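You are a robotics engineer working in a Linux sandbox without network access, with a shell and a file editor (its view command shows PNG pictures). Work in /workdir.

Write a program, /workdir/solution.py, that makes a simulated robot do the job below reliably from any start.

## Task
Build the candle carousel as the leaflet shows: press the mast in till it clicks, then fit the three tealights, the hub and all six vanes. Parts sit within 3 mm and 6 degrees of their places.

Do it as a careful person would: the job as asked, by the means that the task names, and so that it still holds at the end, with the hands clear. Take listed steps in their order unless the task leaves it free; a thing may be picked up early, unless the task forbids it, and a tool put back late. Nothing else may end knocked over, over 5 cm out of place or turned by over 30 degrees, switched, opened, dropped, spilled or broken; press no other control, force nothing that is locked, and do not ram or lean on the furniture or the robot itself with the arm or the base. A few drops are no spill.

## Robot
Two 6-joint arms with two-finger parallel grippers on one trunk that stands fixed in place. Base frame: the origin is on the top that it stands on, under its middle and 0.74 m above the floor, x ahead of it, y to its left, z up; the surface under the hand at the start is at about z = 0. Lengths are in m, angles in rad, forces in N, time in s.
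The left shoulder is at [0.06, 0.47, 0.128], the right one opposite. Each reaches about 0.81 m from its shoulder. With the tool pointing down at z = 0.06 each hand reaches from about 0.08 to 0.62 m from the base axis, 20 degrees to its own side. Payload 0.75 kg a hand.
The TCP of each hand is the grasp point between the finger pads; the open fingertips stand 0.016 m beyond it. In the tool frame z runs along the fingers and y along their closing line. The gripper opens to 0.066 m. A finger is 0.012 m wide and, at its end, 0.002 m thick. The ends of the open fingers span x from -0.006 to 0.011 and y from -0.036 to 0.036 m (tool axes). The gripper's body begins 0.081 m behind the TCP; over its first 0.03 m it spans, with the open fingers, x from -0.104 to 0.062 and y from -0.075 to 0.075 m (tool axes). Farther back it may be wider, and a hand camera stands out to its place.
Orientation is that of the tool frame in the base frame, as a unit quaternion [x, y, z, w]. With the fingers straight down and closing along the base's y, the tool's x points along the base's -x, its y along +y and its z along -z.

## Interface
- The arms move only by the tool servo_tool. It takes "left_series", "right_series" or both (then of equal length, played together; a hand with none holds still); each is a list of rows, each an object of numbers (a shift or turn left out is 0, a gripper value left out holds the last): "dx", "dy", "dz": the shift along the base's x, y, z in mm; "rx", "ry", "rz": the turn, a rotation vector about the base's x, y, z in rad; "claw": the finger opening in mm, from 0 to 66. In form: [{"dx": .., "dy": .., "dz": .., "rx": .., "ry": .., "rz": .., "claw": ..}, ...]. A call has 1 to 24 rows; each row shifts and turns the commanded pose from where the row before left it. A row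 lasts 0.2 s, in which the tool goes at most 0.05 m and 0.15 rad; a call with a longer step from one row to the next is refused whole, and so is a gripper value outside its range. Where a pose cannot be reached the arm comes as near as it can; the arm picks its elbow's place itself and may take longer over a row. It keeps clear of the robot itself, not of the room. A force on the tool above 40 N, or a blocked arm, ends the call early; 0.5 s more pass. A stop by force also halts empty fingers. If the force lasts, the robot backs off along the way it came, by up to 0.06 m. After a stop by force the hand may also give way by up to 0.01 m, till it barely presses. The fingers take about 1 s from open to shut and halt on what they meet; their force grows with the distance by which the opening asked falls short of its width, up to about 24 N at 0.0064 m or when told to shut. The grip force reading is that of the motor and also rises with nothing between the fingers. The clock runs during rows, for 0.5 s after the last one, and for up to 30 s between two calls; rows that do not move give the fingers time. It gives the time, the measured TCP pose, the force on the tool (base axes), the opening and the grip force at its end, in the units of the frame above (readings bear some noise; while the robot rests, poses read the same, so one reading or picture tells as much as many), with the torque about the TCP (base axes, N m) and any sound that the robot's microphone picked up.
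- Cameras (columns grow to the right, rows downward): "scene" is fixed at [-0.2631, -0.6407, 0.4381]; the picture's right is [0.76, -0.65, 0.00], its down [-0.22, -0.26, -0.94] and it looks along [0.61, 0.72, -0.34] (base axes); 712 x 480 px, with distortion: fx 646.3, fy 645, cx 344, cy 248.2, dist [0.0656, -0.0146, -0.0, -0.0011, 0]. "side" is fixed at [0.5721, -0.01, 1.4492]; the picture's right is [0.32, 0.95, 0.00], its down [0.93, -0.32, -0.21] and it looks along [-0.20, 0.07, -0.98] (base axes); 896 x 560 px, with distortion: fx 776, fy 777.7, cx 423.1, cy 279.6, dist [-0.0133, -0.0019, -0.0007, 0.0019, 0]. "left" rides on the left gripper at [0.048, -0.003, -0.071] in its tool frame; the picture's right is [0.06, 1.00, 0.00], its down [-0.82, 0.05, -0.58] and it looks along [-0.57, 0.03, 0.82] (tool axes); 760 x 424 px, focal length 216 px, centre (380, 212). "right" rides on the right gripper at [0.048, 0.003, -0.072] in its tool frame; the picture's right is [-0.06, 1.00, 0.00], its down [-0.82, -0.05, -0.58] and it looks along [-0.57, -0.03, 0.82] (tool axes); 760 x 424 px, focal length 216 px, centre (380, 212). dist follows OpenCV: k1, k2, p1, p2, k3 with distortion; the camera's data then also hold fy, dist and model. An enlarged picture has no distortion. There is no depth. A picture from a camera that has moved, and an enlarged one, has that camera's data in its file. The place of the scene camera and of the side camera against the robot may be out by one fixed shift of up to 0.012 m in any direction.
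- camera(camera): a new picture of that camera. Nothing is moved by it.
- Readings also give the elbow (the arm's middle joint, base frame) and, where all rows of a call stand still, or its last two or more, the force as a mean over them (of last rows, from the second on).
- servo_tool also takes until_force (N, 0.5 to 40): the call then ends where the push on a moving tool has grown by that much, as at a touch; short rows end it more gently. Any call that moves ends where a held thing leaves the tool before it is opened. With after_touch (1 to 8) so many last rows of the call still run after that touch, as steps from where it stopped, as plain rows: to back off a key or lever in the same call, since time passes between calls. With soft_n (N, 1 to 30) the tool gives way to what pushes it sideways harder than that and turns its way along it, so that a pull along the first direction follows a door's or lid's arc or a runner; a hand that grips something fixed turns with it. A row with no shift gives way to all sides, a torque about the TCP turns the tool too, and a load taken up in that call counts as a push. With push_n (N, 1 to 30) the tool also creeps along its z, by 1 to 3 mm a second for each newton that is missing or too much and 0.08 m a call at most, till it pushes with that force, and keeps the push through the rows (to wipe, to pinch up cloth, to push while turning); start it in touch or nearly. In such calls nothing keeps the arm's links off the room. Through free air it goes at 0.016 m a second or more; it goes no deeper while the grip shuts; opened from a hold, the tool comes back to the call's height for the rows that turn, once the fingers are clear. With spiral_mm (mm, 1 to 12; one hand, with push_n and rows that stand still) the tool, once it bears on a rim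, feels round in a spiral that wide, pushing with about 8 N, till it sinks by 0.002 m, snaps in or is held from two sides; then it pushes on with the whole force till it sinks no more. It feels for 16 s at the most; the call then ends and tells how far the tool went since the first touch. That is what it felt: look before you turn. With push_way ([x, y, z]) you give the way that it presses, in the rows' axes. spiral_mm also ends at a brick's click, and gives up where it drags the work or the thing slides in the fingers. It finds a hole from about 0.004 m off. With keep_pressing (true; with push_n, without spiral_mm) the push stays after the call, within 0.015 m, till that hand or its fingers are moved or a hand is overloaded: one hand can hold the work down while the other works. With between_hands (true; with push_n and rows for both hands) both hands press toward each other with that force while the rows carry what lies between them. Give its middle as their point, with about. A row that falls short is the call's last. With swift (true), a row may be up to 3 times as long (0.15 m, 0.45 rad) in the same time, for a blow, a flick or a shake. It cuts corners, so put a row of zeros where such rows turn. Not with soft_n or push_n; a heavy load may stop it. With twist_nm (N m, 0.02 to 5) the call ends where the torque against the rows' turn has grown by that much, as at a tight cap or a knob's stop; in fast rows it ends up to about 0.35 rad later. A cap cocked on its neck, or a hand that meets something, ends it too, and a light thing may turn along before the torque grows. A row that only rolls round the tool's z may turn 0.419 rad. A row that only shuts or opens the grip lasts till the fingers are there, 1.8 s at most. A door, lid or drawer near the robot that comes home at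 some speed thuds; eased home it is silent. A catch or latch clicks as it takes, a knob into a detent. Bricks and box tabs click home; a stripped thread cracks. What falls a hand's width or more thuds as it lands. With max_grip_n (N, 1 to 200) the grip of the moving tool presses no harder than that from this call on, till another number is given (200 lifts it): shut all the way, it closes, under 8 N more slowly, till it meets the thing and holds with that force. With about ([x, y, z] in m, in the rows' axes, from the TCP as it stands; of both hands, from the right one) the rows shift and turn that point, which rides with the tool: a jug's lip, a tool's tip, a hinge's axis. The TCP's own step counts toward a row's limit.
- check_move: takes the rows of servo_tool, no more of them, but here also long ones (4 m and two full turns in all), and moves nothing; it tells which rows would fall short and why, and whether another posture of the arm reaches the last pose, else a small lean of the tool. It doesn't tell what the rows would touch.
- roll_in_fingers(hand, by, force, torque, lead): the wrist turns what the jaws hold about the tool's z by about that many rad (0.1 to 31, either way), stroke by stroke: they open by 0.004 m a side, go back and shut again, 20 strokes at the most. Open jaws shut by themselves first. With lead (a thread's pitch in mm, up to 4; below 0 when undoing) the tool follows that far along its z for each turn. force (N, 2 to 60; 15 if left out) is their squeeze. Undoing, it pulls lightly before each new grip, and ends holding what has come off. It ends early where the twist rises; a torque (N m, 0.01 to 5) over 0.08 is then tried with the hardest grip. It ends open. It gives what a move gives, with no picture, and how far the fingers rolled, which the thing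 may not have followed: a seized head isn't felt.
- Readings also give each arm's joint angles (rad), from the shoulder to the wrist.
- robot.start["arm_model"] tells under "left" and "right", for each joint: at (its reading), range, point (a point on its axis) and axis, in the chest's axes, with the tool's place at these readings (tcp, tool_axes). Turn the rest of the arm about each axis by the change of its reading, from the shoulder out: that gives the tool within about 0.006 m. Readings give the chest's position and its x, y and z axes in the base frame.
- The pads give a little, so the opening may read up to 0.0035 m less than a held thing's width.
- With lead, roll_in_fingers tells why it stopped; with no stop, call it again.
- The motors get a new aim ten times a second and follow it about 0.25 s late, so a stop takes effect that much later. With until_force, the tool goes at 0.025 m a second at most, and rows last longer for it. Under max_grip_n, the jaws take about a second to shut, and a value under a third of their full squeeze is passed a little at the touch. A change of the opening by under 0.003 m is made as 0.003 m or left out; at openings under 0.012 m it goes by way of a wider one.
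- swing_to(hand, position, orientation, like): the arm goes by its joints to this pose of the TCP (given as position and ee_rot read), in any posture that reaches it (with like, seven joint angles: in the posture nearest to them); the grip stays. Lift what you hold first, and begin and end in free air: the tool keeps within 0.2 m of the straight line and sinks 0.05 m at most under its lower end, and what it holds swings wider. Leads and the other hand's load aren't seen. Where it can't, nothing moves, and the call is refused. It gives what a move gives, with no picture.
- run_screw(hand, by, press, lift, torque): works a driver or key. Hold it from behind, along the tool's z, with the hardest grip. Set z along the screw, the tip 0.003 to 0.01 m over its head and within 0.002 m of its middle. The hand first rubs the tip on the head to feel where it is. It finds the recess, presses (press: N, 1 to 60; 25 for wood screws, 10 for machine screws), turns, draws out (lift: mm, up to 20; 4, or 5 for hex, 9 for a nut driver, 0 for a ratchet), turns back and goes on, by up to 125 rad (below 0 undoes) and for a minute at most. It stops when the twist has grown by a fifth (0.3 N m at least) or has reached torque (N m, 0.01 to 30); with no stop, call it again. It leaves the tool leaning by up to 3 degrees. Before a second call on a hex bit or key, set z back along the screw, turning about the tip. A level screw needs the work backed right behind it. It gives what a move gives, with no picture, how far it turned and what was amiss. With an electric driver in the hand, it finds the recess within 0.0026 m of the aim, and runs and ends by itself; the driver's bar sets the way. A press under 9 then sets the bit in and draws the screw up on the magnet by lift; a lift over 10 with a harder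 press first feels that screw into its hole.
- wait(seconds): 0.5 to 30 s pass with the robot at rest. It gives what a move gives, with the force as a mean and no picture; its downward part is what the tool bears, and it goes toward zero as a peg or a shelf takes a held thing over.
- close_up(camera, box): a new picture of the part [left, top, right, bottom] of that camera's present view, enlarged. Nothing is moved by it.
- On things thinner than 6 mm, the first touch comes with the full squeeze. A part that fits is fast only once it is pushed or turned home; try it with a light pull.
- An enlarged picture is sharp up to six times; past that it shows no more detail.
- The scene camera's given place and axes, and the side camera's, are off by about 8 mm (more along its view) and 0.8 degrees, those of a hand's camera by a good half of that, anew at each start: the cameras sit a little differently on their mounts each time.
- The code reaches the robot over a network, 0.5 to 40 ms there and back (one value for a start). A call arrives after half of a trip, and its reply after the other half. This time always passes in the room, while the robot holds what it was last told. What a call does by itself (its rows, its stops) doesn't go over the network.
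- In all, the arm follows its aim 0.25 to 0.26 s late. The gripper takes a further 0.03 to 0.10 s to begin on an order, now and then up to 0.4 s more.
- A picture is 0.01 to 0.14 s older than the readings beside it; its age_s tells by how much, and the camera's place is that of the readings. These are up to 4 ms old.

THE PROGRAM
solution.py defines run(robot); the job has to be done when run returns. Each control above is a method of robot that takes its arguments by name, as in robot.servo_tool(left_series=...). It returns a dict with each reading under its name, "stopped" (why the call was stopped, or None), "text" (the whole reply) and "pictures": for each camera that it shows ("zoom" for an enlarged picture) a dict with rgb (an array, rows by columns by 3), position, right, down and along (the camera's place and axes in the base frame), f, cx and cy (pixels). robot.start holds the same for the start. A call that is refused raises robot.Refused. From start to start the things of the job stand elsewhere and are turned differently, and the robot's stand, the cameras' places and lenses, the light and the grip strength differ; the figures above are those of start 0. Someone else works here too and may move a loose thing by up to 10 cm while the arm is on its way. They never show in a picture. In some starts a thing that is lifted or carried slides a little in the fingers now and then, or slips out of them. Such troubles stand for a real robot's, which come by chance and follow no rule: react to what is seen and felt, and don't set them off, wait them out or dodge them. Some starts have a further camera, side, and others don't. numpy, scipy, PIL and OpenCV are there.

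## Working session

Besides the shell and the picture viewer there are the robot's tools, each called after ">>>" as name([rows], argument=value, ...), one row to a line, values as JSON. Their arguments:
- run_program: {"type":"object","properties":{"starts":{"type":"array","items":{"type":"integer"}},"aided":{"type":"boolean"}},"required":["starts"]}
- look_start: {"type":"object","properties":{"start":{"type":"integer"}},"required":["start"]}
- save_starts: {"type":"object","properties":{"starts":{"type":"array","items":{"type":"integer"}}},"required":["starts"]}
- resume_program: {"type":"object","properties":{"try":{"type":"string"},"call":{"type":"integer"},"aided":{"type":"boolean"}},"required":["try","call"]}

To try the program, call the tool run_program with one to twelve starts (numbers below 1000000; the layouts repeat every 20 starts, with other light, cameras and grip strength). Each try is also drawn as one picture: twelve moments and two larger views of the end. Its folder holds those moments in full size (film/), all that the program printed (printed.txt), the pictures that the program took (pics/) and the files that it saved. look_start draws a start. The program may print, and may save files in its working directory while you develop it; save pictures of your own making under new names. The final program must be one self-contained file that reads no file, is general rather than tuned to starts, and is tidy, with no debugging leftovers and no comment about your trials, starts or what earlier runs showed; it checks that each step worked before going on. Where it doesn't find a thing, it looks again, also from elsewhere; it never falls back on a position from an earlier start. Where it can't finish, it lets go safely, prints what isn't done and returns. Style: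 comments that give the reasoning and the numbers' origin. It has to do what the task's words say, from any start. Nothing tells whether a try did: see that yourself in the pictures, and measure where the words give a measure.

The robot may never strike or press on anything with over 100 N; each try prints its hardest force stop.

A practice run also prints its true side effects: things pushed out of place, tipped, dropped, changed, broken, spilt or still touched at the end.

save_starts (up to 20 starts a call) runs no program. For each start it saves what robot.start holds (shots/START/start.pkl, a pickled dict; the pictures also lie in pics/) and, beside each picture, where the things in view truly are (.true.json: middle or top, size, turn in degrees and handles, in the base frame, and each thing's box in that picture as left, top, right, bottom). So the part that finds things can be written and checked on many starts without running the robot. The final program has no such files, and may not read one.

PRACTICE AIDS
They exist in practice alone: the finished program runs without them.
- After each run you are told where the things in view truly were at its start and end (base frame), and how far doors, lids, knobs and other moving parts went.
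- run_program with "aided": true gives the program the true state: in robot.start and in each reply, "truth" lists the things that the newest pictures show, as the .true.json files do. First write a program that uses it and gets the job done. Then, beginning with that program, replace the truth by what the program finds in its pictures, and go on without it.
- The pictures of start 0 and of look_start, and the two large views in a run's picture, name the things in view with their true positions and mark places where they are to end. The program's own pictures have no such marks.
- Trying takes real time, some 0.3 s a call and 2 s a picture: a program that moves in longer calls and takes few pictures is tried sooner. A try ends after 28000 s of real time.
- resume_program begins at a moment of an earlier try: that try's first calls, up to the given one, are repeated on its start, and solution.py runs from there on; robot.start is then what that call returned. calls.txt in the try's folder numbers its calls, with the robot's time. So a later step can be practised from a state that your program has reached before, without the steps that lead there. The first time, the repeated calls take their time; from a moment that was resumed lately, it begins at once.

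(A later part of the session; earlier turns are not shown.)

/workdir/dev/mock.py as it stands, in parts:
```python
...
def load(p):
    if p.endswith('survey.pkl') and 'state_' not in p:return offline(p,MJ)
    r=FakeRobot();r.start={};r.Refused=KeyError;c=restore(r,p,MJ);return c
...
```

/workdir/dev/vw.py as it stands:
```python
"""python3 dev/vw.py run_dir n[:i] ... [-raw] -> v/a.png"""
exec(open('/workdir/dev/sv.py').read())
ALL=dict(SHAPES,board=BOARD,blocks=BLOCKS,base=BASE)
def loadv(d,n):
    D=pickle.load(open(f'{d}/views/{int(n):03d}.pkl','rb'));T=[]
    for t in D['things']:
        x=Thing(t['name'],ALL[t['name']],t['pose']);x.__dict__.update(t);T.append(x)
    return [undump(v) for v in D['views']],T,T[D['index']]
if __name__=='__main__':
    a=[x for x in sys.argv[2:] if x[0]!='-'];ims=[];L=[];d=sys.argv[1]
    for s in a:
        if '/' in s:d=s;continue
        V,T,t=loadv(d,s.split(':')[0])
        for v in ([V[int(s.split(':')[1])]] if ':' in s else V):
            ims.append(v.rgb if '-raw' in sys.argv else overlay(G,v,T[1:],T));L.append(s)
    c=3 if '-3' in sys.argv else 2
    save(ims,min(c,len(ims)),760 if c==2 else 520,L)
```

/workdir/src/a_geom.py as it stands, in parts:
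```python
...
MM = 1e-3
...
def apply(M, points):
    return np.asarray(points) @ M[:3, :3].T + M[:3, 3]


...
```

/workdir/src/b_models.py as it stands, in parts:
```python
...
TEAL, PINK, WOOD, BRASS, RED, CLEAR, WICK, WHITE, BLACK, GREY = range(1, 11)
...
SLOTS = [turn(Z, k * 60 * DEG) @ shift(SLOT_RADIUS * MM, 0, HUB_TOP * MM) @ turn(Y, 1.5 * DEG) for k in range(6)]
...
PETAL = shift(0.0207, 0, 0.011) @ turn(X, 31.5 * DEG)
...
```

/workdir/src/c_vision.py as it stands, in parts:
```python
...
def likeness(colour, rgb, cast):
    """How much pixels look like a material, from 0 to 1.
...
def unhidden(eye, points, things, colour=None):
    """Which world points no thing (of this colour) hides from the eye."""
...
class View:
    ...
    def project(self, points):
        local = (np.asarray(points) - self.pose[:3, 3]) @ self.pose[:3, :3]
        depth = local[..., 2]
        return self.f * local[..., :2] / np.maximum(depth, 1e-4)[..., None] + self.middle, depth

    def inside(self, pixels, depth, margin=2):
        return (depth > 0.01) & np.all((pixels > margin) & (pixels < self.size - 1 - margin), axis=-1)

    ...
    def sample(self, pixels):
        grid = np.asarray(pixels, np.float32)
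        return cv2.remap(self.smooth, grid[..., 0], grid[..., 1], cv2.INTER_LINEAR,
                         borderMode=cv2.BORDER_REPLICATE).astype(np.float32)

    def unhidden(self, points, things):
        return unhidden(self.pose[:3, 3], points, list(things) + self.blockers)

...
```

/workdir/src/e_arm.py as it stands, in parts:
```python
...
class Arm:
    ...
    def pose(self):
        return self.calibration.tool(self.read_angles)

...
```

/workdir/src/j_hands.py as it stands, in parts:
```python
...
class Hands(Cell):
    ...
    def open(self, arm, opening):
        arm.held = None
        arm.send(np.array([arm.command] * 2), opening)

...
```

View /workdir/v/a.png

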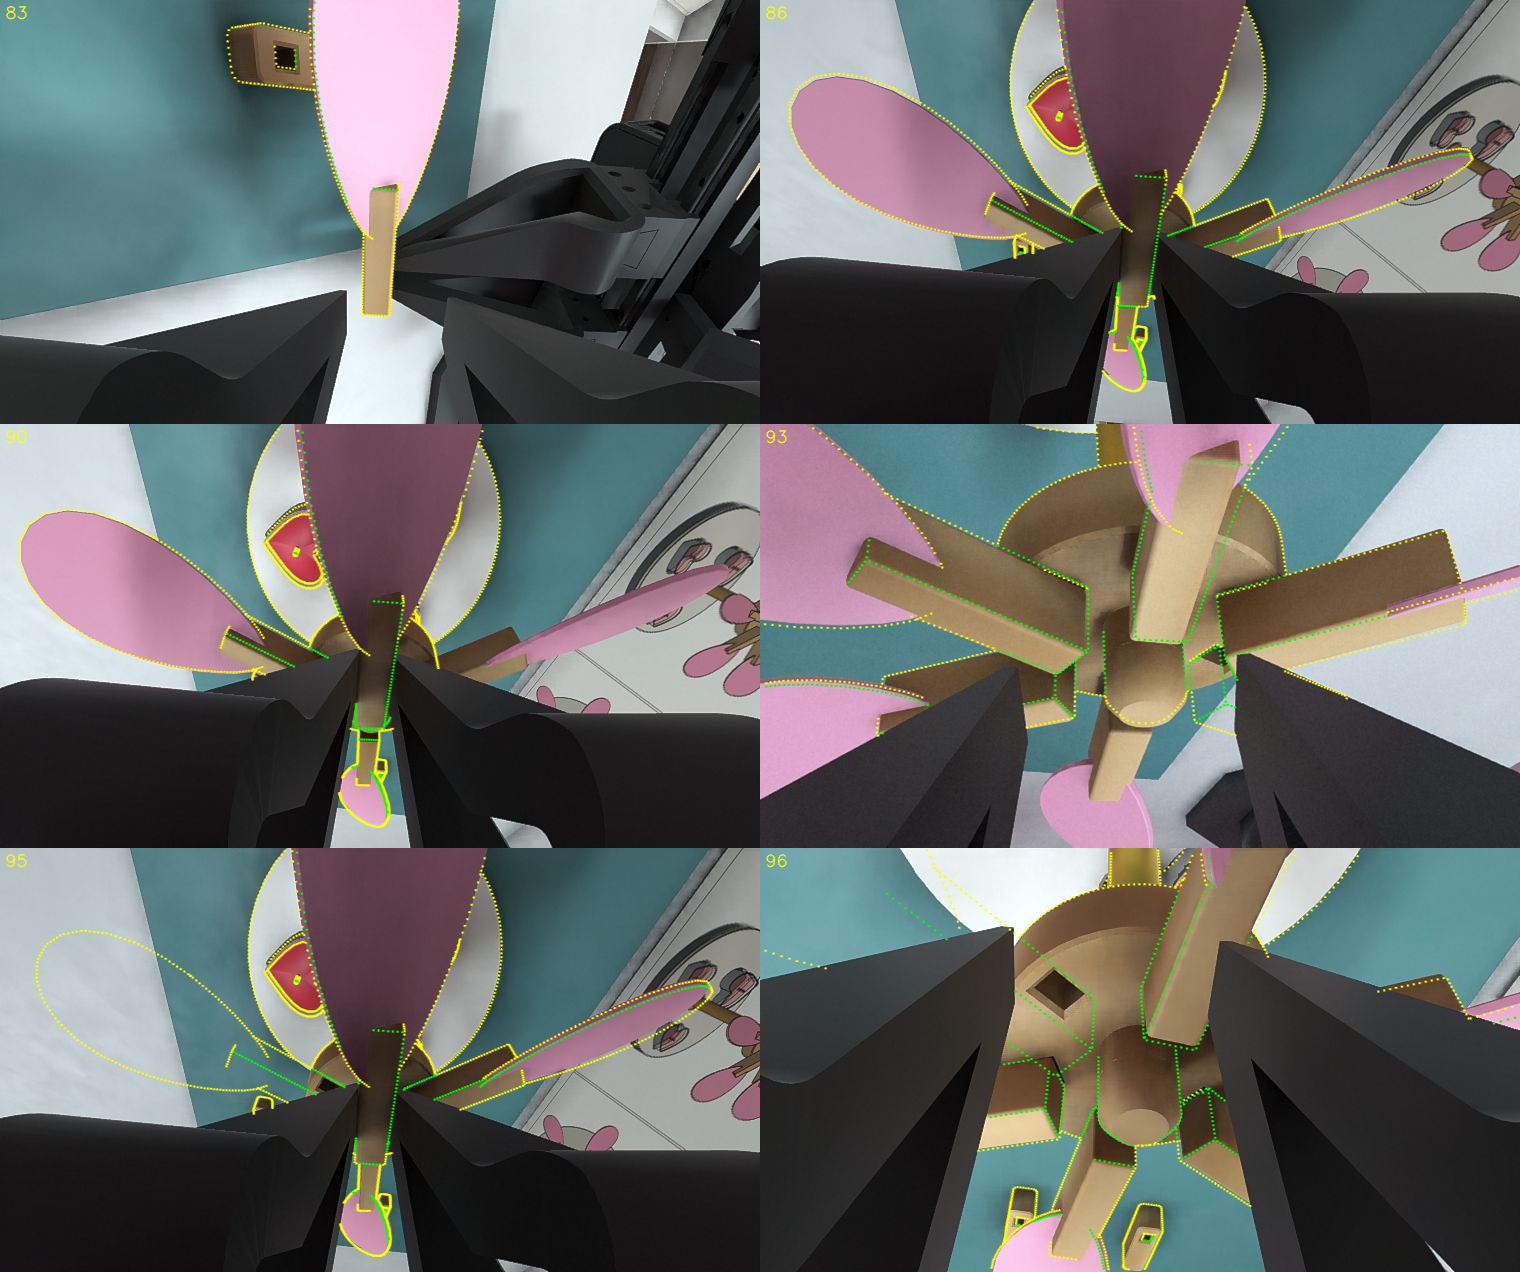

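```bash
cd /workdir; cat src/c_vision.py; sed -n 1,125p src/b_models.py
```

```text
# --------------------------------------------------------------------------
# Pictures: colours, and fitting shapes to the edges that a picture shows
# --------------------------------------------------------------------------

def ramp(value, low, high):
    return np.clip((value - low) / (high - low), 0, 1)


def chroma(rgb):
    """log(R/G) and log(B/G), which hardly change with brightness; +8 tames the grain in shadows."""
    logs = np.log(rgb + np.float32(8))
    return logs[..., 0] - logs[..., 1], logs[..., 2] - logs[..., 1]


def likeness(colour, rgb, cast):
    """How much pixels look like a material, from 0 to 1.

    In chroma() the board lies at (-0.33, 0), petals near (0.42, 0.15), wood
    near (0.27, -0.38), brass near (0.23, -0.9) and wax near (1.2, 0.27).
    """
    a, b = chroma(rgb)
    a, b = a - cast[0], b - cast[1]
    bright = np.maximum(np.maximum(rgb[..., 0], rgb[..., 1]), rgb[..., 2])
    if colour == TEAL:
        return ramp(-a, 0.10, 0.20) * ramp(-np.abs(b), -0.3, -0.2) * ramp(bright, 20, 35)
    if colour == PINK:
        return ramp(a, 0.05, 0.16) * ramp(b - 0.12 * a, 0.0, 0.045) * ramp(-a, -0.9, -0.7) * ramp(bright, 25, 45)
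    if colour == WOOD:
        return ramp(-b, 0.13, 0.24) * ramp(a, -0.03, 0.08) * ramp(bright, 25, 45)
    if colour == BRASS:
        return 0.15 + 0.85 * ramp(-b, 0.2, 0.55)      # its edges mirror what is around
    if colour == CLEAR:
        return ramp(a, -0.22, -0.08) * np.maximum(ramp(a, 0.1, 0.3), ramp(-bright, -170, -130))
    if colour == WICK:
        return ramp(-a, -0.6, -0.35)
    if colour == RED:
        return ramp(a, 0.55, 0.85) * ramp(b, -0.2, -0.05)
    grey = ramp(-np.hypot(a, b), -0.24, -0.14)
    if colour == BLACK:
        return ramp(-np.hypot(a, b), -0.35, -0.22) * ramp(-bright, -105, -75) * ramp(a, -0.2, -0.1)
    return grey * ramp(bright, 50, 90) if colour == WHITE else grey


def colour_cast(rgb):
    """The camera's colour cast, from how the board departs from its usual colour."""
    pixels = rgb[::3, ::3].reshape(-1, 3).astype(np.float32)
    a, b = chroma(pixels)
    teal = (a < -0.17) & (np.abs(b) < 0.25) & (pixels[:, 1] > 60)
    return (np.median(a[teal]) + 0.33, np.median(b[teal])) if teal.sum() > 300 else None


class Thing:
    def __init__(self, name, shape, pose):
        self.name, self.shape, self.pose = name, shape, pose
        self.information = prior(2 * MM, 2 * DEG)
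        self.seat = None        # once it is in its place
        self.doubtful = False   # in its place, but not seen to be quite home
        self.shunned = set()    # grasps that have failed on it where it lies
        self.hemmed_in = False  # no grasp has the usual room
        self.seen_closely = False

    @property
    def middle(self):
        return apply(self.pose, self.shape.centre)


def unhidden(eye, points, things, colour=None):
    """Which world points no thing (of this colour) hides from the eye."""
    seen = np.ones(len(points), bool)
    # Stop a little short, or what a thing rests on would hide the edges that touch it.
    points = points + 1.5 * MM * unit(eye - points)
    rays = points - eye
    square = stack_dot(rays, rays)
    for thing in things:
        centre = apply(thing.pose, thing.shape.centre) - eye
        t = np.clip(rays @ centre / square, 0, 1)
        near = seen & (t * t * square - 2 * t * (rays @ centre) + centre @ centre < thing.shape.radius ** 2)
        if near.any():
            back = inverse(thing.pose)
            seen[near] = ~thing.shape.hides(apply(back, eye), apply(back, points[near]), colour)
    return seen


class View:
    """A picture, with the pose of its camera (x right, y down, z along the view)."""

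    def __init__(self, picture, pose, cast):
        self.rgb = np.ascontiguousarray(picture["rgb"], np.uint8)
        self.f, self.middle = float(picture["f"]), np.array([picture["cx"], picture["cy"]], float) - 0.5
        self.size = np.array(self.rgb.shape[1::-1])
        self.pose, self.cast = pose, cast
        self.blockers = []      # the robot's own parts, where they stood when this was taken
        self.masks = {}
        self._smooth = None

    @property
    def smooth(self):
        if self._smooth is None:
            self._smooth = cv2.GaussianBlur(self.rgb, (0, 0), 0.6)
        return self._smooth

    def project(self, points):
        local = (np.asarray(points) - self.pose[:3, 3]) @ self.pose[:3, :3]
        depth = local[..., 2]
        return self.f * local[..., :2] / np.maximum(depth, 1e-4)[..., None] + self.middle, depth

    def inside(self, pixels, depth, margin=2):
        return (depth > 0.01) & np.all((pixels > margin) & (pixels < self.size - 1 - margin), axis=-1)

    def rays(self, pixels):
        flat = (np.asarray(pixels, float) - self.middle) / self.f
        return unit(np.concatenate([flat, np.ones(flat.shape[:-1] + (1,))], -1) @ self.pose[:3, :3].T)

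    def on_plane(self, pixels, z):
        rays = self.rays(pixels)
        return self.pose[:3, 3] + rays * ((z - self.pose[2, 3]) / np.minimum(rays[..., 2], -1e-3))[..., None]

    def mask(self, colour):
        if colour not in self.masks:
            like = likeness(colour, self.smooth.astype(np.float32), self.cast)
            self.masks[colour] = (like * 255).astype(np.uint8)
        return self.masks[colour]

    def sample(self, pixels):
        grid = np.asarray(pixels, np.float32)
        return cv2.remap(self.smooth, grid[..., 0], grid[..., 1], cv2.INTER_LINEAR,
                         borderMode=cv2.BORDER_REPLICATE).astype(np.float32)

    def unhidden(self, points, things):
        return unhidden(self.pose[:3, 3], points, list(things) + self.blockers)

    def forget(self):
        """Free the memory that can be worked out again."""
        self.masks, self._smooth = {}, None


def visible_edges(view, thing, others, limit=450):
    """Edge points of a thing that should show: world points, pixels, outward picture normals, ..."""
    shape, R = thing.shape, thing.pose[:3, :3]
    to_eye = unit(apply(inverse(thing.pose), view.pose[:3, 3]) - shape.points)
    face1, face2 = stack_dot(to_eye, shape.normal1), stack_dot(to_eye, shape.normal2)
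    outline = face1 * face2 < 0
    # A fold counts only where both faces show some width.
    index = np.flatnonzero(outline | (shape.fold & (np.minimum(face1, face2) > 0.2)))
    points = apply(thing.pose, shape.points[index])
    pixels, depth = view.project(points)
    keep = view.inside(pixels, depth)
    keep[keep] = view.unhidden(apply(thing.pose, shape.probes[index[keep]]), [thing] + list(others))
    keep = np.flatnonzero(keep)
    if len(keep) > limit:
        keep = keep[np.linspace(0, len(keep) - 1, limit).astype(int)]
    index, points, pixels, depth = index[keep], points[keep], pixels[keep], depth[keep]
    along = view.project(points + 0.1 * MM * shape.along[index] @ R.T)[0] - pixels
    normals = unit(np.c_[along[:, 1], -along[:, 0]])
    out = view.project(points + 0.1 * MM * (shape.normal1[index] + shape.normal2[index]) @ R.T)[0] - pixels
    normals *= np.where(stack_dot(normals, out) < 0, -1, 1)[:, None]
    # In front of its own colour an outline is as faint as a fold; a stronger edge near it would be the wrong one.
    outline = outline[index]
    for colour in (WOOD, PINK):
        k = np.flatnonzero(outline & (shape.colour[index] == colour) & ~shape.in_hole[index])
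        behind = view.pose[:3, 3] + view.rays(pixels[k] + 2 * normals[k]) * (1.3 * depth[k, None] + 0.05)
        outline[k] = unhidden(view.pose[:3, 3], behind, [thing] + list(others), colour)
    return points, pixels, normals, depth, index, outline


def match_edges(view, thing, others, reach):
    """Look across every visible model edge, up to `reach` (m), for the real one."""
    points, pixels, normals, depth, index, outline = visible_edges(view, thing, others)
    if len(points) < 3:
        return None
    shape = thing.shape
    span = np.clip(reach * view.f / depth, 2.0, 60.0)
    steps = np.arange(-int(span.max()) - 4, int(span.max()) + 5)
    across = pixels[:, None] + steps[None, :, None] * normals[:, None]
    sideways = np.c_[-normals[:, 1], normals[:, 0]][:, None]
    rgb = (view.sample(across - sideways) + view.sample(across) + view.sample(across + sideways)) / 3
    step = np.linalg.norm(rgb[:, 2:] - rgb[:, :-2], axis=2) / 2
    like = np.empty(rgb.shape[:2], np.float32)
    colours = shape.colour[index]
    for colour in np.unique(colours):
        like[colours == colour] = likeness(colour, rgb[colours == colour], view.cast)
    # Columns from here on stand for steps[3:-3].
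    before, here, after = step[:, 1:-3], step[:, 2:-2], step[:, 3:-1]
    inner, outer = (like[:, :-6] + like[:, 1:-5]) / 2, (like[:, 5:-1] + like[:, 6:]) / 2
    brightness = rgb.sum(2)
    darker = brightness[:, 5:-1] < brightness[:, 1:-5]
    plausible = np.where(outline[:, None], (0.04 + inner) * (1.25 - outer), 0.3 * inner * outer)
    # A hole shows its shaded wall, or else what lies under it.
    plausible = np.where(shape.in_hole[index, None], inner * np.maximum(darker, 1 - outer), plausible)
    # The fingers' own outline is no edge of anything behind them.
    if BLACK not in colours:
        black = likeness(BLACK, rgb, view.cast) * ramp(-brightness, -170, -120)
        plausible *= np.where(shape.in_hole[index, None], 1, 1 - 0.9 * black[:, 6:])
    strength = here / (here + 5) * plausible * (here >= before) * (here > after) * (here > 1.5)
    offsets = steps[3:-3]
    nearness = np.exp(-(offsets / span[:, None]) ** 2) * (np.abs(offsets) <= span[:, None])
    rows, best = np.arange(len(points)), np.argmax(strength * nearness, axis=1)
    b, h, a = before[rows, best], here[rows, best], after[rows, best]
    offset = offsets[best] + np.clip((a - b) / (2 * np.maximum(2 * h - a - b, 1e-3)), -0.5, 0.5)
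    weight = np.clip(strength[rows, best] * 1.5, 0, 1) * (nearness[rows, best] > 0)
    return dict(view=view, thing=thing, local=shape.points[index], normals=normals, weight=weight, span=span,
                goal=stack_dot(normals, pixels) + offset, outline=outline, in_hole=shape.in_hole[index],
                colours=colours, depth=depth)


def edge_rows(match, pivot):
    """Misfit (px) of matched edges, and its change with a small motion of the thing about a pivot."""
    view, normals = match["view"], match["normals"]
    points = apply(match["thing"].pose, match["local"])
    pixels, depth = view.project(points)
    flat = (pixels - view.middle) / view.f
    slope = np.c_[normals, -stack_dot(normals, flat)] @ view.pose[:3, :3].T * (view.f / depth)[:, None]
    return match["goal"] - stack_dot(normals, pixels), np.c_[slope, np.cross(points - pivot, slope)]


class Fit:
    """The outcome of a fit: the share of the outline found, how many of its points should show, the certainty."""

    def __init__(self, share=0.0, count=0, information=None, matches=()):
        self.share, self.count, self.matches = share, count, matches
        self.agreement = np.mean(np.concatenate([m["good"] * m["weight"] for m in matches])) if matches else 0.0
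        self.information = np.zeros((6, 6)) if information is None else information

    def doubt(self):
        """Standard deviation of the place (m) and the turn (rad), in their worst directions."""
        spread = np.linalg.inv(self.information + np.diag([1e2] * 3 + [1.0] * 3))
        return tuple(math.sqrt(np.linalg.eigvalsh(spread[s, s])[-1]) for s in (slice(0, 3), slice(3, 6)))


def prior(place, angle):
    """Information matrix of a belief with these standard deviations (one number, or one per axis)."""
    return np.diag(1 / np.r_[np.broadcast_to(place, 3), np.broadcast_to(angle, 3)] ** 2)


def fit_edges(pairs, movers, scene, reaches, belief, expected=None):
    """Move `movers` (things, or views) as one body till the (view, thing) pairs agree.

    `reaches` are the search widths (mm) of the rounds. `belief` is the
    information that the first mover has the `expected` pose (or its present one).
    """
    lead = movers[0]
    expected = lead.pose.copy() if expected is None else expected
    sign = -1 if isinstance(lead, View) else 1
    matches, information = [], np.zeros((6, 6))
    for reach in reaches:
        matches = [match_edges(view, thing, [t for t in scene if t is not thing], reach * MM) for view, thing in pairs]
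        matches = [m for m in matches if m]
        if not matches:
            return Fit()
        for narrowing in (1.0, 0.7, 0.5):
            information, pull = np.zeros((6, 6)), np.zeros(6)
            for m in matches:
                misfit, jacobian = edge_rows(m, lead.pose[:3, 3])
                width = np.maximum(m["span"] * narrowing, 1.3)
                # An edge is found to about a third of a pixel, and neighbouring
                # points err alike, so that about six of them count as one.
                variance = 6 * (0.35 ** 2 + (m["thing"].shape.fuzz * m["view"].f / m["depth"]) ** 2)
                weight = m["weight"] * np.clip(1 - (misfit / width) ** 2, 0, 1) ** 2 / variance
                information += jacobian.T @ (jacobian * weight[:, None])
                pull += sign * jacobian.T @ (weight * misfit)
            step = np.linalg.solve(information + belief, pull + belief @ difference(lead.pose, expected))
            pivot = lead.pose[:3, 3]
            motion = frame(rot(step[3:]), pivot + step[:3]) @ shift(*-pivot)
            for mover in movers:
                mover.pose = motion @ mover.pose
    found = count = 0
    for m in matches:
        tolerance = np.maximum(1.0, 0.45 * MM * m["view"].f / m["depth"])
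        m["good"] = (np.abs(edge_rows(m, lead.pose[:3, 3])[0]) < tolerance) & (m["weight"] > 0.1)
        found, count = found + m["good"][m["outline"]].sum(), count + m["outline"].sum()
    return Fit(found / max(count, 1), count, information, matches)
# --------------------------------------------------------------------------
# The kit and the gripper. Sizes are in mm and were measured in close-ups.
# The world frame lies on the table under the middle of the work board.
# --------------------------------------------------------------------------

TEAL, PINK, WOOD, BRASS, RED, CLEAR, WICK, WHITE, BLACK, GREY = range(1, 11)
BOARD_HALF, BOARD_TOP = np.array([0.16, 0.4]), 0.009
TABLE_HALF = np.array([0.375, 0.65])    # walls stand right behind its far edge and its left end
HOLDERS = [(x, y) for x in (-90, -15, 60) for y in (-135, -260)]
HOLDER_TOP = 26
STAND = (70, 150)
BASE_RADIUS, BASE_HEIGHT = 82.1, 20
BASE_POSE = shift(-0.01, 0, BOARD_TOP)
POCKET_DEPTH, SOCKET_DEPTH = 6, 14
MAST_LENGTH, NEEDLE_LENGTH = 150, 21     # the needle's length within the hub
HUB_TOP, SLOT_RADIUS = 15.6, 20.55
PEG_LENGTH, SHANK_HEIGHT, SHANK_WIDTH = 14, 13.4, 8.9
HALF_POCKET = np.array([(20.3, 0), (17.5, 4), (13.1, 9.1), (8.7, 13.9), (3.7, 18.5), (-1.5, 21.6), (-7, 23.1),
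                        (-12.7, 22.4), (-17.4, 19.1), (-19.6, 14), (-18.9, 9.1), (-15.8, 5), (-13.5, 0)])
HALF_CUP = np.array([(18.6, 0), (15.9, 3.5), (11.5, 8.6), (7.2, 13.4), (2.2, 17.8), (-2.9, 20.6), (-8.1, 21.5),
                     (-12.9, 20.3), (-16.5, 17.5), (-18, 13.7), (-17.7, 10), (-15.4, 5.4), (-11.2, 0)])
POCKET, CUP = (np.vstack([half, half[-2:0:-1] * [1, -1]]) for half in (HALF_POCKET, HALF_CUP))
WAX_HEIGHT, CUP_HEIGHT = 14.5, 18.4
# In the base's frame; the hearts point outward.
POCKETS = [turn(Z, k * 120 * DEG + math.pi) @ shift(0.05, 0, (BASE_HEIGHT - POCKET_DEPTH) * MM) for k in range(3)]
# In the hub's frame; a vane's frame has its origin where the peg meets the shank, x toward the petal.
# The peg's 0.4 mm of play lets the petal droop. Put in so, a vane also doesn't jam as the hub tips under it.
SLOTS = [turn(Z, k * 60 * DEG) @ shift(SLOT_RADIUS * MM, 0, HUB_TOP * MM) @ turn(Y, 1.5 * DEG) for k in range(6)]
# The petal's frame in the vane's: x along its midrib, z normal to it.
PETAL = shift(0.0207, 0, 0.011) @ turn(X, 31.5 * DEG)


def board_shape():
    outline = rectangle(-160, 160, -400, 400)
    return Shape([Solid(prism(outline, 0, 9), TEAL, False)], 5, rim_edges(outline, 9, TEAL))


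def blocks_shape():
    """The six vane holders and the mast's stand, which are glued to the board."""
    solids = [Solid(chamfered(rounded(-7, 7, -37, 11, 3) + at, 9, HOLDER_TOP, 0.8), WOOD) for at in HOLDERS]
    solids.append(Solid(chamfered(rounded(-16, 16, -16, 16, 3) + STAND, 9, 27, 0.8), WOOD))
    holes = [e for at in HOLDERS for e in hole_edges(rectangle(-2.8, 2.8, -3.8, 3.8) + at, HOLDER_TOP, 1.2, WOOD)]
    return Shape(solids, 1.5, holes)


def base_shape():
    holes = hole_edges(ring(5.2, 20), BASE_HEIGHT, 1.2, WHITE)
    for pocket in POCKETS:
        holes += hole_edges(turned(POCKET + [50, 0], yaw(pocket)), BASE_HEIGHT, 1.15, WHITE)
    return Shape([Solid(prism(ring(BASE_RADIUS, 48), 0, BASE_HEIGHT), WHITE)], 2, holes)


def mast_shape():
    return Shape([Solid(lathe([(4, 0), (5, 1), (5, 14.5)], 24), BRASS),
                  Solid(lathe([(11, 14), (11, 16.8), (6.3, 21.6)], 24), BRASS),
                  Solid(lathe([(6.25, 15), (6.25, 127.5), (4.2, 129)], 24), BRASS),
                  Solid(lathe([(2, 128), (2, 147), (0.3, 150)], 12), GREY)], 1.5)


def hub_shape():
    slot = rectangle(SLOT_RADIUS - 3.7, SLOT_RADIUS + 3.7, -2.75, 2.75)
    holes = [e for k in range(6) for e in hole_edges(turned(slot, k * 60 * DEG), HUB_TOP, 1.25, WOOD)]
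    return Shape([Solid(lathe([(27.1, 0), (28.1, 1), (28.1, HUB_TOP - 1), (27.1, HUB_TOP)], 48), WOOD),
                  Solid(lathe([(7.5, 5), (7.5, 30.5), (4.9, 33.7), (3.7, 34)], 24), WOOD)], 1, holes)


def vane_shape():
    t = np.arange(28) * 2 * math.pi / 28
    petal = np.c_[33 * (1 - np.cos(t)), 16.43 * np.sin(t) * (1 - 0.3 * np.cos(t))]
    return Shape([Solid(box(-4.45, 35.5, -SHANK_WIDTH / 2, SHANK_WIDTH / 2, 0, SHANK_HEIGHT), WOOD),
                  Solid(chamfered(rectangle(-3.5, 3.5, -2.5, 2.5), 1, -PEG_LENGTH, 1), WOOD),
                  Solid(apply(PETAL, prism(petal, -0.85, 0.85) * MM) / MM, PINK)], 1)


def tealight_shape():
    """Red wax in a clear, tapering cup. The bright red ends at the wax's far edge, and at the cup's near rim."""
    halves = (slice(0, 13), list(range(12, 24)) + [0])
    wax = CUP * [1, 0.975] - np.minimum(CUP[:, :1], 0) * [0.025, 0]
    edges = (wall_edges(wax, WAX_HEIGHT, 1, RED) + wall_edges(CUP, CUP_HEIGHT, -1, RED)
             + wall_edges(grown(CUP, 1.05), CUP_HEIGHT, 1, CLEAR) + wall_edges(grown(CUP, -1), 0, -1, CLEAR))
    return Shape([Solid(prism(grown(CUP, 0.3)[half], 0, CUP_HEIGHT), None, False) for half in halves]
                 + [Solid(prism(grown(CUP, -1)[half], 1, WAX_HEIGHT), RED, False) for half in halves]
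                 + [Solid(prism(ring(0.8, 20) - [0.7, 0], WAX_HEIGHT, 24), WICK)], 1, edges)


TIP = np.array([0.00355, 0, 0.0157])    # between the ends of the fingers, in the tool frame
WIDE_OPEN = 0.066


def finger_section(z):
    """A finger tapers to 10 x 1.6 mm; its inner face leans by 6 degrees, so that the tips meet first."""
    back = TIP[2] / MM - z
    return at_height(rectangle(-1.4 - 0.377 * back, 8.5 + 0.199 * back, 0.108 * back, 1.6 + 0.448 * back), z)


@functools.cache
def fingers_shape(opening_mm):
    solids = []
    for side in (1, -1):
        def placed(points):
            return (points + [0, opening_mm / 2, 0]) * [1, side, 1]
        end = Solid(placed(np.vstack([finger_section(15.7), finger_section(-26)])), BLACK)
        end.edges = [e[:4] + (False,) + e[5:] for e in end.edges if max(e[0][2], e[1][2]) > 0]
        shoulder = np.vstack([finger_section(-26), at_height(rectangle(-24, 21.5, 6, 25.5), -42)])
        heel = np.vstack([shoulder[4:], box(-27.5, 30, 7.3, 29, -63, -51)])
        solids += [end] + [Solid(placed(p), BLACK, False) for p in (shoulder, heel, box(-20, 22, 8.4, 29, -82, -62))]
    return Shape(solids, 1.5)


def gripper_shape():
    """Rail, motor, wrist, hand camera with its stalk, and the housing opposite to it."""
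    boxes = [(-40, 32, -75, 75, -108, -80), (-42, 34, -24, 24, -146, -108), (-40, 40, -40, 40, -230, -146),
             (39, 63, -11, 11, -100, -73), (30, 42, -4, 4, -92, -82),
             (-105, -56, -24, 24, -138, -84), (-60, -38, -16, 16, -134, -106)]
    return Shape([Solid(box(*b), BLACK, False) for b in boxes], 1)


BOARD, BLOCKS, BASE, MAST, HUB, VANE, TEALIGHT, GRIPPER = (
    board_shape(), blocks_shape(), base_shape(), mast_shape(), hub_shape(), vane_shape(), tealight_shape(),
    gripper_shape())
SHAPES = {"mast": MAST, "tealight": TEALIGHT, "hub": HUB, "vane": VANE}
VANE.entry, VANE.datum, VANE.least_share = -PEG_LENGTH * MM * Z, np.zeros(3), 0.52
# Brass and glass show their outlines poorly.
MAST.least_share, MAST.fuzz = 0.4, 0.3 * MM
TEALIGHT.least_share, TEALIGHT.fuzz = 0.45, 0.3 * MM
```

```bash
cd /workdir; grep -a " rotor [01]\." runs/02[3-9]_*/log.txt | awk '{v=$NF; if (v>15||v<-15) print}' | cut -c1-80; grep -a " rotor [01]\." runs/02[4-9]_*/log.txt | awk '{print int($(NF-1)*10)}' | sort -n | uniq -c
```

```text
runs/025_start54/log.txt: 433   752 rotor 0.87 180
runs/025_start54/log.txt: 438   763 rotor 0.91 180
runs/029_start63/log.txt: 407   669 rotor 0.90 -59
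      1 2
      4 4
      6 5
     43 6
    103 7
    317 8
    352 9
```

```bash
cd /workdir; cat > dev/t75.py <<'E'
exec(open('/workdir/dev/vw.py').read().split("if __name__")[0])
import glob,collections
PROBES=np.vstack([[(x*MM,0,0.007) for x in range(14,36,3)],apply(PETAL,np.array([(x,y,0) for x in range(18,60,6) for y in(-6,0,6)])*MM)])
def absent(view,pose,others):
    points=apply(pose,PROBES);pixels,depth=view.project(points)
    seen=view.inside(pixels,depth)&view.unhidden(points,others)
    if seen.sum()<6:return None
    around=pixels[seen,None]+(0.002*view.f/depth[seen])[:,None,None]*np.array([(0,0),(1,0),(-1,0),(0,1),(0,-1)])
    rgb=view.sample(around)
    return np.maximum(likeness(PINK,rgb,view.cast),likeness(WOOD,rgb,view.cast)).max(1).mean()
P,A=[],[];det=collections.Counter()
for d in sys.argv[1:]:
    if d.endswith(('63','54')):continue
    for f in sorted(glob.glob(d+'/views/*.pkl')):
        D=pickle.load(open(f,'rb'))
        if D['things'][D['index']]['name']!='hub' or not any(t['name']=='vane' and t['seat'] for t in D['things']):continue
        n=int(f[-7:-4]);V,T,hub=loadv(d,n);v=V[0]
        vanes=[t for t in T if t.name=='vane' and t.seat];others=[t for t in T if t not in vanes]
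        occ=[min(np.linalg.norm(t.pose[:3,3]-(hub.pose@s)[:3,3]) for t in vanes)<0.008 for s in SLOTS]
        ev=[absent(v,hub.pose@s,others) for s in SLOTS]
        for o,e in zip(occ,ev):
            if e is not None:
                (P if o else A).append(e)
                if o and e<0.6:print(d,n,'%.2f'%e)
        for k in range(1,6):
            r=np.roll(occ,k)
            if (r!=occ).any():det[any(o and e is not None and e<0.35 for o,e in zip(r,ev))]+=1
print(np.histogram(P,np.linspace(0,1,11))[0],np.histogram(A,np.linspace(0,1,11))[0],det)
E
time python3 dev/t75.py runs/029_* runs/025_start5[2-9]
```

```text
runs/025_start59 86 0.55
runs/025_start59 94 0.58
[   0    0    0    0    0    2    1    1    4 1105] [351  40  29  22   8   9   4   2   3   3] Counter({True: 908, False: 548})
real	0m7.505s
user	0m7.129s
sys	0m0.385s
```

```bash
cd /workdir; cat src/g_finding.py
```

```text
# --------------------------------------------------------------------------
# Finding loose parts, however they lie
# --------------------------------------------------------------------------

# The colour that gives a part away, the middle of that colour on it, and the least vote that a real one gets.
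LOOKS = {"vane": (PINK, apply(PETAL, [0.035, 0, 0]), 0.3), "hub": (WOOD, 0.012 * Z, 0.25),
         "mast": (WOOD, 0.06 * Z, 0.2), "tealight": (RED, 0.01 * Z, 0.2)}


def silhouettes(view, things, margin):
    """A mask of where some things show in a view, grown by `margin` pixels."""
    mask = np.zeros(view.size[::-1], np.uint8)
    for thing in things:
        for solid in thing.shape.opaque:
            pixels, depth = view.project(apply(thing.pose, solid.corners))
            if depth.min() > 0.003:
                outline = cv2.convexHull(np.clip(pixels, -2e4, 2e4).round().astype(np.int32))
                cv2.fillConvexPoly(mask, outline, 1)
    return cv2.dilate(mask, np.ones((2 * margin + 1,) * 2, np.uint8)).astype(np.float32)


class Votes:
    """For each small cube over the table: how much it looks pink, wooden or red from all sides.

    A view votes +1 where it sees the colour and -1 where it sees the bare
    board or table through the cube, so only the parts themselves stay positive.
    """

    CELL = 0.0025
    CHANNEL = {PINK: 0, WOOD: 1, BRASS: 1, GREY: 1, RED: 2, WICK: 2}

    def __init__(self, views, scene, known, low=(-0.42, -0.58), high=(0.2, 0.58, 0.065)):
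        self.origin = np.r_[low, -2 * self.CELL]
        nx, ny, nz = self.size = np.ceil((high - self.origin) / self.CELL).astype(int)
        self.cubes = np.zeros((nz, ny, nx, 4), np.float32)
        for view in views:
            self.add(view, scene, known)
        self.cubes /= self.cubes[..., 3:] + 0.3     # a cube that few views show stays near 0
        # The fourth channel now takes the distance from what a part can rest on.
        points = np.stack(np.meshgrid(np.arange(nx), np.arange(ny), [0]), -1)[:, :, 0] * self.CELL + self.origin
        blocks = [(np.abs(points[..., :2] - s.centre[:2]) - np.ptp(s.corners, axis=0)[:2] / 2).max(-1)
                  for s in BLOCKS.solids]
        holes = [(np.abs(points[..., :2] - np.array(at) * MM)).max(-1) for at in HOLDERS + [STAND]]
        blocks = np.maximum(np.min(blocks, axis=0), 6 * MM - np.min(holes, axis=0))
        for layer in self.cubes:
            layer[..., 3] = np.minimum(scene.floor_gap(points), np.maximum(blocks, points[..., 2] - HOLDER_TOP * MM))
            layer[leaflet_gap(points) < -0.01, :3] = 0      # the parts printed on it are none
            points[..., 2] += self.CELL
        for thing in known:
            (x, y, z), distance = self.around(thing, 5)
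            self.cubes[z, y, x, 3] = np.minimum(self.cubes[z, y, x, 3], distance)

    def around(self, thing, margin):
        """The indices of the cubes in a box round a thing, and their distances from it."""
        corners = (apply(thing.pose, thing.shape.corners) - self.origin) / self.CELL
        low, high = np.maximum(corners.min(0) - margin, 0), np.minimum(corners.max(0) + margin + 1, self.size)
        index = np.stack(np.meshgrid(*map(np.arange, low.astype(int), high.astype(int))), -1).reshape(-1, 3)
        return index.T, thing.shape.distance(apply(inverse(thing.pose), index * self.CELL + self.origin))

    def add(self, view, scene, known):
        rays = view.rays(np.stack(np.meshgrid(*map(np.arange, view.size)), -1))
        # Near, steep views count most. Level ones not at all, which also drops what lies behind the camera.
        weight = np.minimum(0.25 * np.maximum(-rays[..., 2], 0) / view.pose[2, 3], 1) ** 2 * (rays[..., 2] < -0.3)
        weight *= 1 - silhouettes(view, view.blockers, 2)
        unexplained = 1 - silhouettes(view, [scene.blocks] + known, 1)
        bare = np.maximum(view.mask(TEAL), view.mask(WHITE)) * (1 - silhouettes(view, [scene.base], 1))
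        votes = [view.mask(colour) * unexplained - bare for colour in (PINK, WOOD, RED)]
        votes[0] += view.mask(PINK) * (1 - unexplained) * (1 - silhouettes(view, known, 1))
        votes = (np.dstack(votes + [np.full_like(bare, 255)]) * weight[..., None] / 255).astype(np.float32)
        lens = np.array([[view.f, 0, view.middle[0]], [0, view.f, view.middle[1]], [0, 0, 1]])
        to_pixels = lens @ inverse(view.pose)[:3] @ frame(self.CELL * np.eye(3), self.origin)
        for k, layer in enumerate(self.cubes):
            plane = np.c_[to_pixels[:, :2], to_pixels[:, 2:] @ [k, 1]]
            layer += cv2.warpPerspective(votes, plane, layer.shape[1::-1], flags=cv2.INTER_LINEAR | cv2.WARP_INVERSE_MAP)
        view.forget()

    def at(self, points):
        index = np.clip(np.rint((points - self.origin) / self.CELL).astype(int), 0, self.size - 1)
        return self.cubes[index[..., 2], index[..., 1], index[..., 0]]

    def score(self, shape, poses):
        """Mean vote over a shape's skin, less what it sinks into its support or floats above it."""
        points, _, colours = shape.skin(6, True)
        channels = np.array([self.CHANNEL[c] for c in colours])
        shares = 1 / (np.bincount(channels)[channels] * len(set(channels)))
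        cubes = self.at(points @ np.swapaxes(poses[:, :3, :3], 1, 2) + poses[:, None, :3, 3])
        gap = cubes[..., 3].min(1)
        return cubes[:, np.arange(len(points)), channels] @ shares - 0.04 * np.maximum(np.abs(gap) / MM - 2.5, 0)

    def peaks(self, colour, count):
        """The middles of the strongest patches of a colour."""
        positive = np.maximum(self.cubes[..., self.CHANNEL[colour]] - 0.15, 0) * (self.cubes[..., 3] > 0)
        plan, found = cv2.GaussianBlur(positive.sum(0), (0, 0), 3), []
        for _ in range(count):
            y, x = np.unravel_index(np.argmax(plan), plan.shape)
            if plan[y, x] < 0.05:
                break
            column = positive[:, max(y - 3, 0):y + 4, max(x - 3, 0):x + 4].sum((1, 2)) + 1e-6
            found.append(np.array([x, y, column @ np.arange(len(column)) / column.sum()]) * self.CELL + self.origin)
            cv2.circle(plan, (int(x), int(y)), 11, 0, -1)
        return found

    def erase(self, thing):
        """Take back the votes that a found thing accounts for."""
        index, distance = self.around(thing, 3)
        x, y, z = index[:, distance < 3 * MM]
        self.cubes[z, y, x, :3] = np.minimum(self.cubes[z, y, x, :3], 0)

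    def poses(self, shape, middle, peak, upright):
        """The best few, distinct poses of a shape whose coloured `middle` is near a peak."""
        rng = np.random.default_rng(0)
        count = 3000
        # Half the guesses lie any way at all, the others about level.
        any_way = np.arange(count)[:, None] % 2 * (not upright)
        lean = rng.normal(size=(count, 3)) * [0.15, 0.15, 0] + any_way * rng.uniform(-math.pi, math.pi, (count, 3)) * X
        spin = rng.uniform(-math.pi, math.pi, (2, count))
        R = about(2, spin[0]) @ Rotation.from_rotvec(lean).as_matrix() @ about(2, spin[1] * (shape is not VANE))
        places = peak + rng.normal(size=(count, 3)) * 4 * MM

        def scored(R, places):
            poses = np.tile(np.eye(4), (len(R), 1, 1))
            poses[:, :3, :3], poses[:, :3, 3] = R, places - R @ middle
            return poses, self.score(shape, poses) - upright * np.maximum(0.95 - R[:, 2, 2], 0) * 5

        best = np.argsort(-scored(R, places)[1])[:40]
        for size, families in zip(np.geomspace(1, 0.15, 10), (40, 40, 30, 30, 20, 20, 14, 14, 14, 14)):
            best = np.repeat(best[:families], 24)
            steps = rng.normal(size=(len(best), 6)) * size * (np.arange(len(best)) % 24 > 0)[:, None]
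            R = Rotation.from_rotvec(0.13 * steps[:, 3:]).as_matrix() @ R[best]
            places = places[best] + 2.5 * MM * steps[:, :3]
            poses, scores = scored(R, places)
            best = scores.reshape(-1, 24).argmax(1) + 24 * np.arange(families)
            best = best[np.argsort(-scores[best])]
        distinct = []
        for k in best[scores[best] > scores[best[0]] - 0.12]:
            if all(pose_change(shape, poses[k], other)[1] > 15 * DEG for other in distinct):
                distinct.append(poses[k])
        return distinct[:4], scores[best[0]]


def pose_change(shape, a, b):
    """How far a shape moves, and how far it turns, leaving out turns that make no difference."""
    distance = np.linalg.norm(apply(a, shape.datum) - apply(b, shape.datum))
    if shape in (HUB, MAST):
        return distance, math.acos(np.clip(a[:3, 2] @ b[:3, 2], -1, 1))
    return distance, apart(a, b)[1]


def settled(shape, pose, margin=0.0):
    """A part stood on its flat foot where it is: on the board (grown by a margin), on the table, or aslant on both."""
    middle, upright = apply(pose, shape.centre), level(pose)[:3, :3]
    skin, pose = shape.skin(1.5)[0], level(pose)
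    for _ in range(3):
        ground = apply(pose, skin[skin[:, 2] < 0.1 * MM])
        ground[:, 2] = BOARD_TOP * np.all(np.abs(ground[:, :2]) < BOARD_HALF + margin, axis=1)
        # It comes to rest on that face of the ground's hull which lies under its middle.
        faces = ConvexHull(np.vstack([ground, middle - Z])).equations
        faces = faces[faces[:, 2] > 0.5]
        heights = (shape.centre[2] - faces[:, :2] @ middle[:2] - faces[:, 3]) / faces[:, 2]
        R = swing(Z, faces[np.argmin(heights), :3]) @ upright
        pose = frame(R, np.r_[middle[:2], heights.min()] - R @ shape.centre)
    return pose


def standing_poses(shape, rough):
    """The ways in which a part may stand at some rough poses."""
    # The votes can't tell where the hub's slots are, nor surely which bulge of a heart is its point,
    # nor whether a foot that is within 3 mm of the board's edge rests on it.
    rough, spins = (rough[:1], (0, 15, 30, 45)) if shape is HUB else (rough[:3], (0, 120, 240))
    poses = []
    for pose, spin, margin in itertools.product(rough, spins, (0, -3 * MM, 3 * MM)):
        pose = settled(shape, pose @ turn(Z, spin * DEG), margin)
        if all(apart(pose, other)[1] > 6 * DEG for other in poses):
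            poses.append(pose)
    return poses


def best_views(views, thing, others, count):
    """The views that show most of a thing."""
    points = apply(thing.pose, thing.shape.outposts())

    def worth(view):
        pixels, depth = view.project(points)
        seen = view.inside(pixels, depth)
        return view.unhidden(points[seen], others).sum() * view.f / np.linalg.norm(points[0] - view.pose[:3, 3])

    worths = np.array([worth(view) for view in views])
    return [views[k] for k in np.argsort(-worths)[:count] if worths[k] > 0.25 * worths.max()]


def best_fit(name, poses, upright, views, votes, others):
    """Of some rough poses, the one that fits the pictures' edges best: (fit, thing)."""
    shape, belief, ranked = SHAPES[name], prior(3 * MM, 0.15), []
    for pose in standing_poses(shape, poses) if upright else poses:
        if upright:
            height, lean = (1 * MM, 2 * DEG) if tilt(pose) > DEG else (0.3 * MM, 0.5 * DEG)
            belief = prior([3 * MM, 3 * MM, height], [lean, lean, 0.15])
        thing = Thing(name, shape, pose)
        pairs = [(view, thing) for view in best_views(views, thing, others, 5)]
        fit = fit_edges(pairs, [thing], others, (4, 3, 2, 1.5), belief)
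        thing.information = fit.information + belief
        ranked.append((fit.agreement + votes.score(shape, thing.pose[None])[0], fit, thing))
    log(name, np.array([r[0] for r in ranked]), "share %.2f" % max(ranked, key=lambda r: r[0])[1].share, thing.pose[:3, 3] / MM)
    return max(ranked, key=lambda entry: entry[0])[1:]


def find_parts(views, scene, wanted, known, **region):
    """Things of the wanted {name: count} that the views show beside the known ones, and places worth a closer look."""
    votes, found = Votes(views, scene, known, **region), []
    # Tealights and the hub look much alike any way up; they are sought fallen only if none stands.
    for name, upright in (("tealight", True), ("vane", False), ("hub", True), ("mast", False), ("hub", False),
                          ("tealight", False)):
        shape, (colour, middle, least) = SHAPES[name], LOOKS[name]
        count = wanted.get(name, 0) - sum(thing.name == name for thing in found)
        peaks = votes.peaks(colour, 2 * count + 2) if count else []
        guesses = [(*votes.poses(shape, middle, peak, upright), peak) for peak in peaks]
        for _ in range(3 * len(guesses)):
            if not count or not guesses:
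                break
            poses, score, peak = guesses.pop(np.argmax([guess[1] for guess in guesses]))
            if score < least:
                break
            # A part found meanwhile may have taken this guess's votes.
            if votes.score(shape, poses[0][None])[0] < score - 0.05:
                guesses.append((*votes.poses(shape, middle, peak, upright), peak))
                continue
            fit, thing = best_fit(name, poses, upright, views, votes, scene.fixed + known + found)
            if fit.share > shape.least_share:
                found.append(thing)
                votes.erase(thing)
                count -= 1
    colours = {LOOKS[name][0] for name, count in wanted.items() if count > sum(thing.name == name for thing in found)}
    return found, [peak for colour in colours for peak in votes.peaks(colour, 2)]
```

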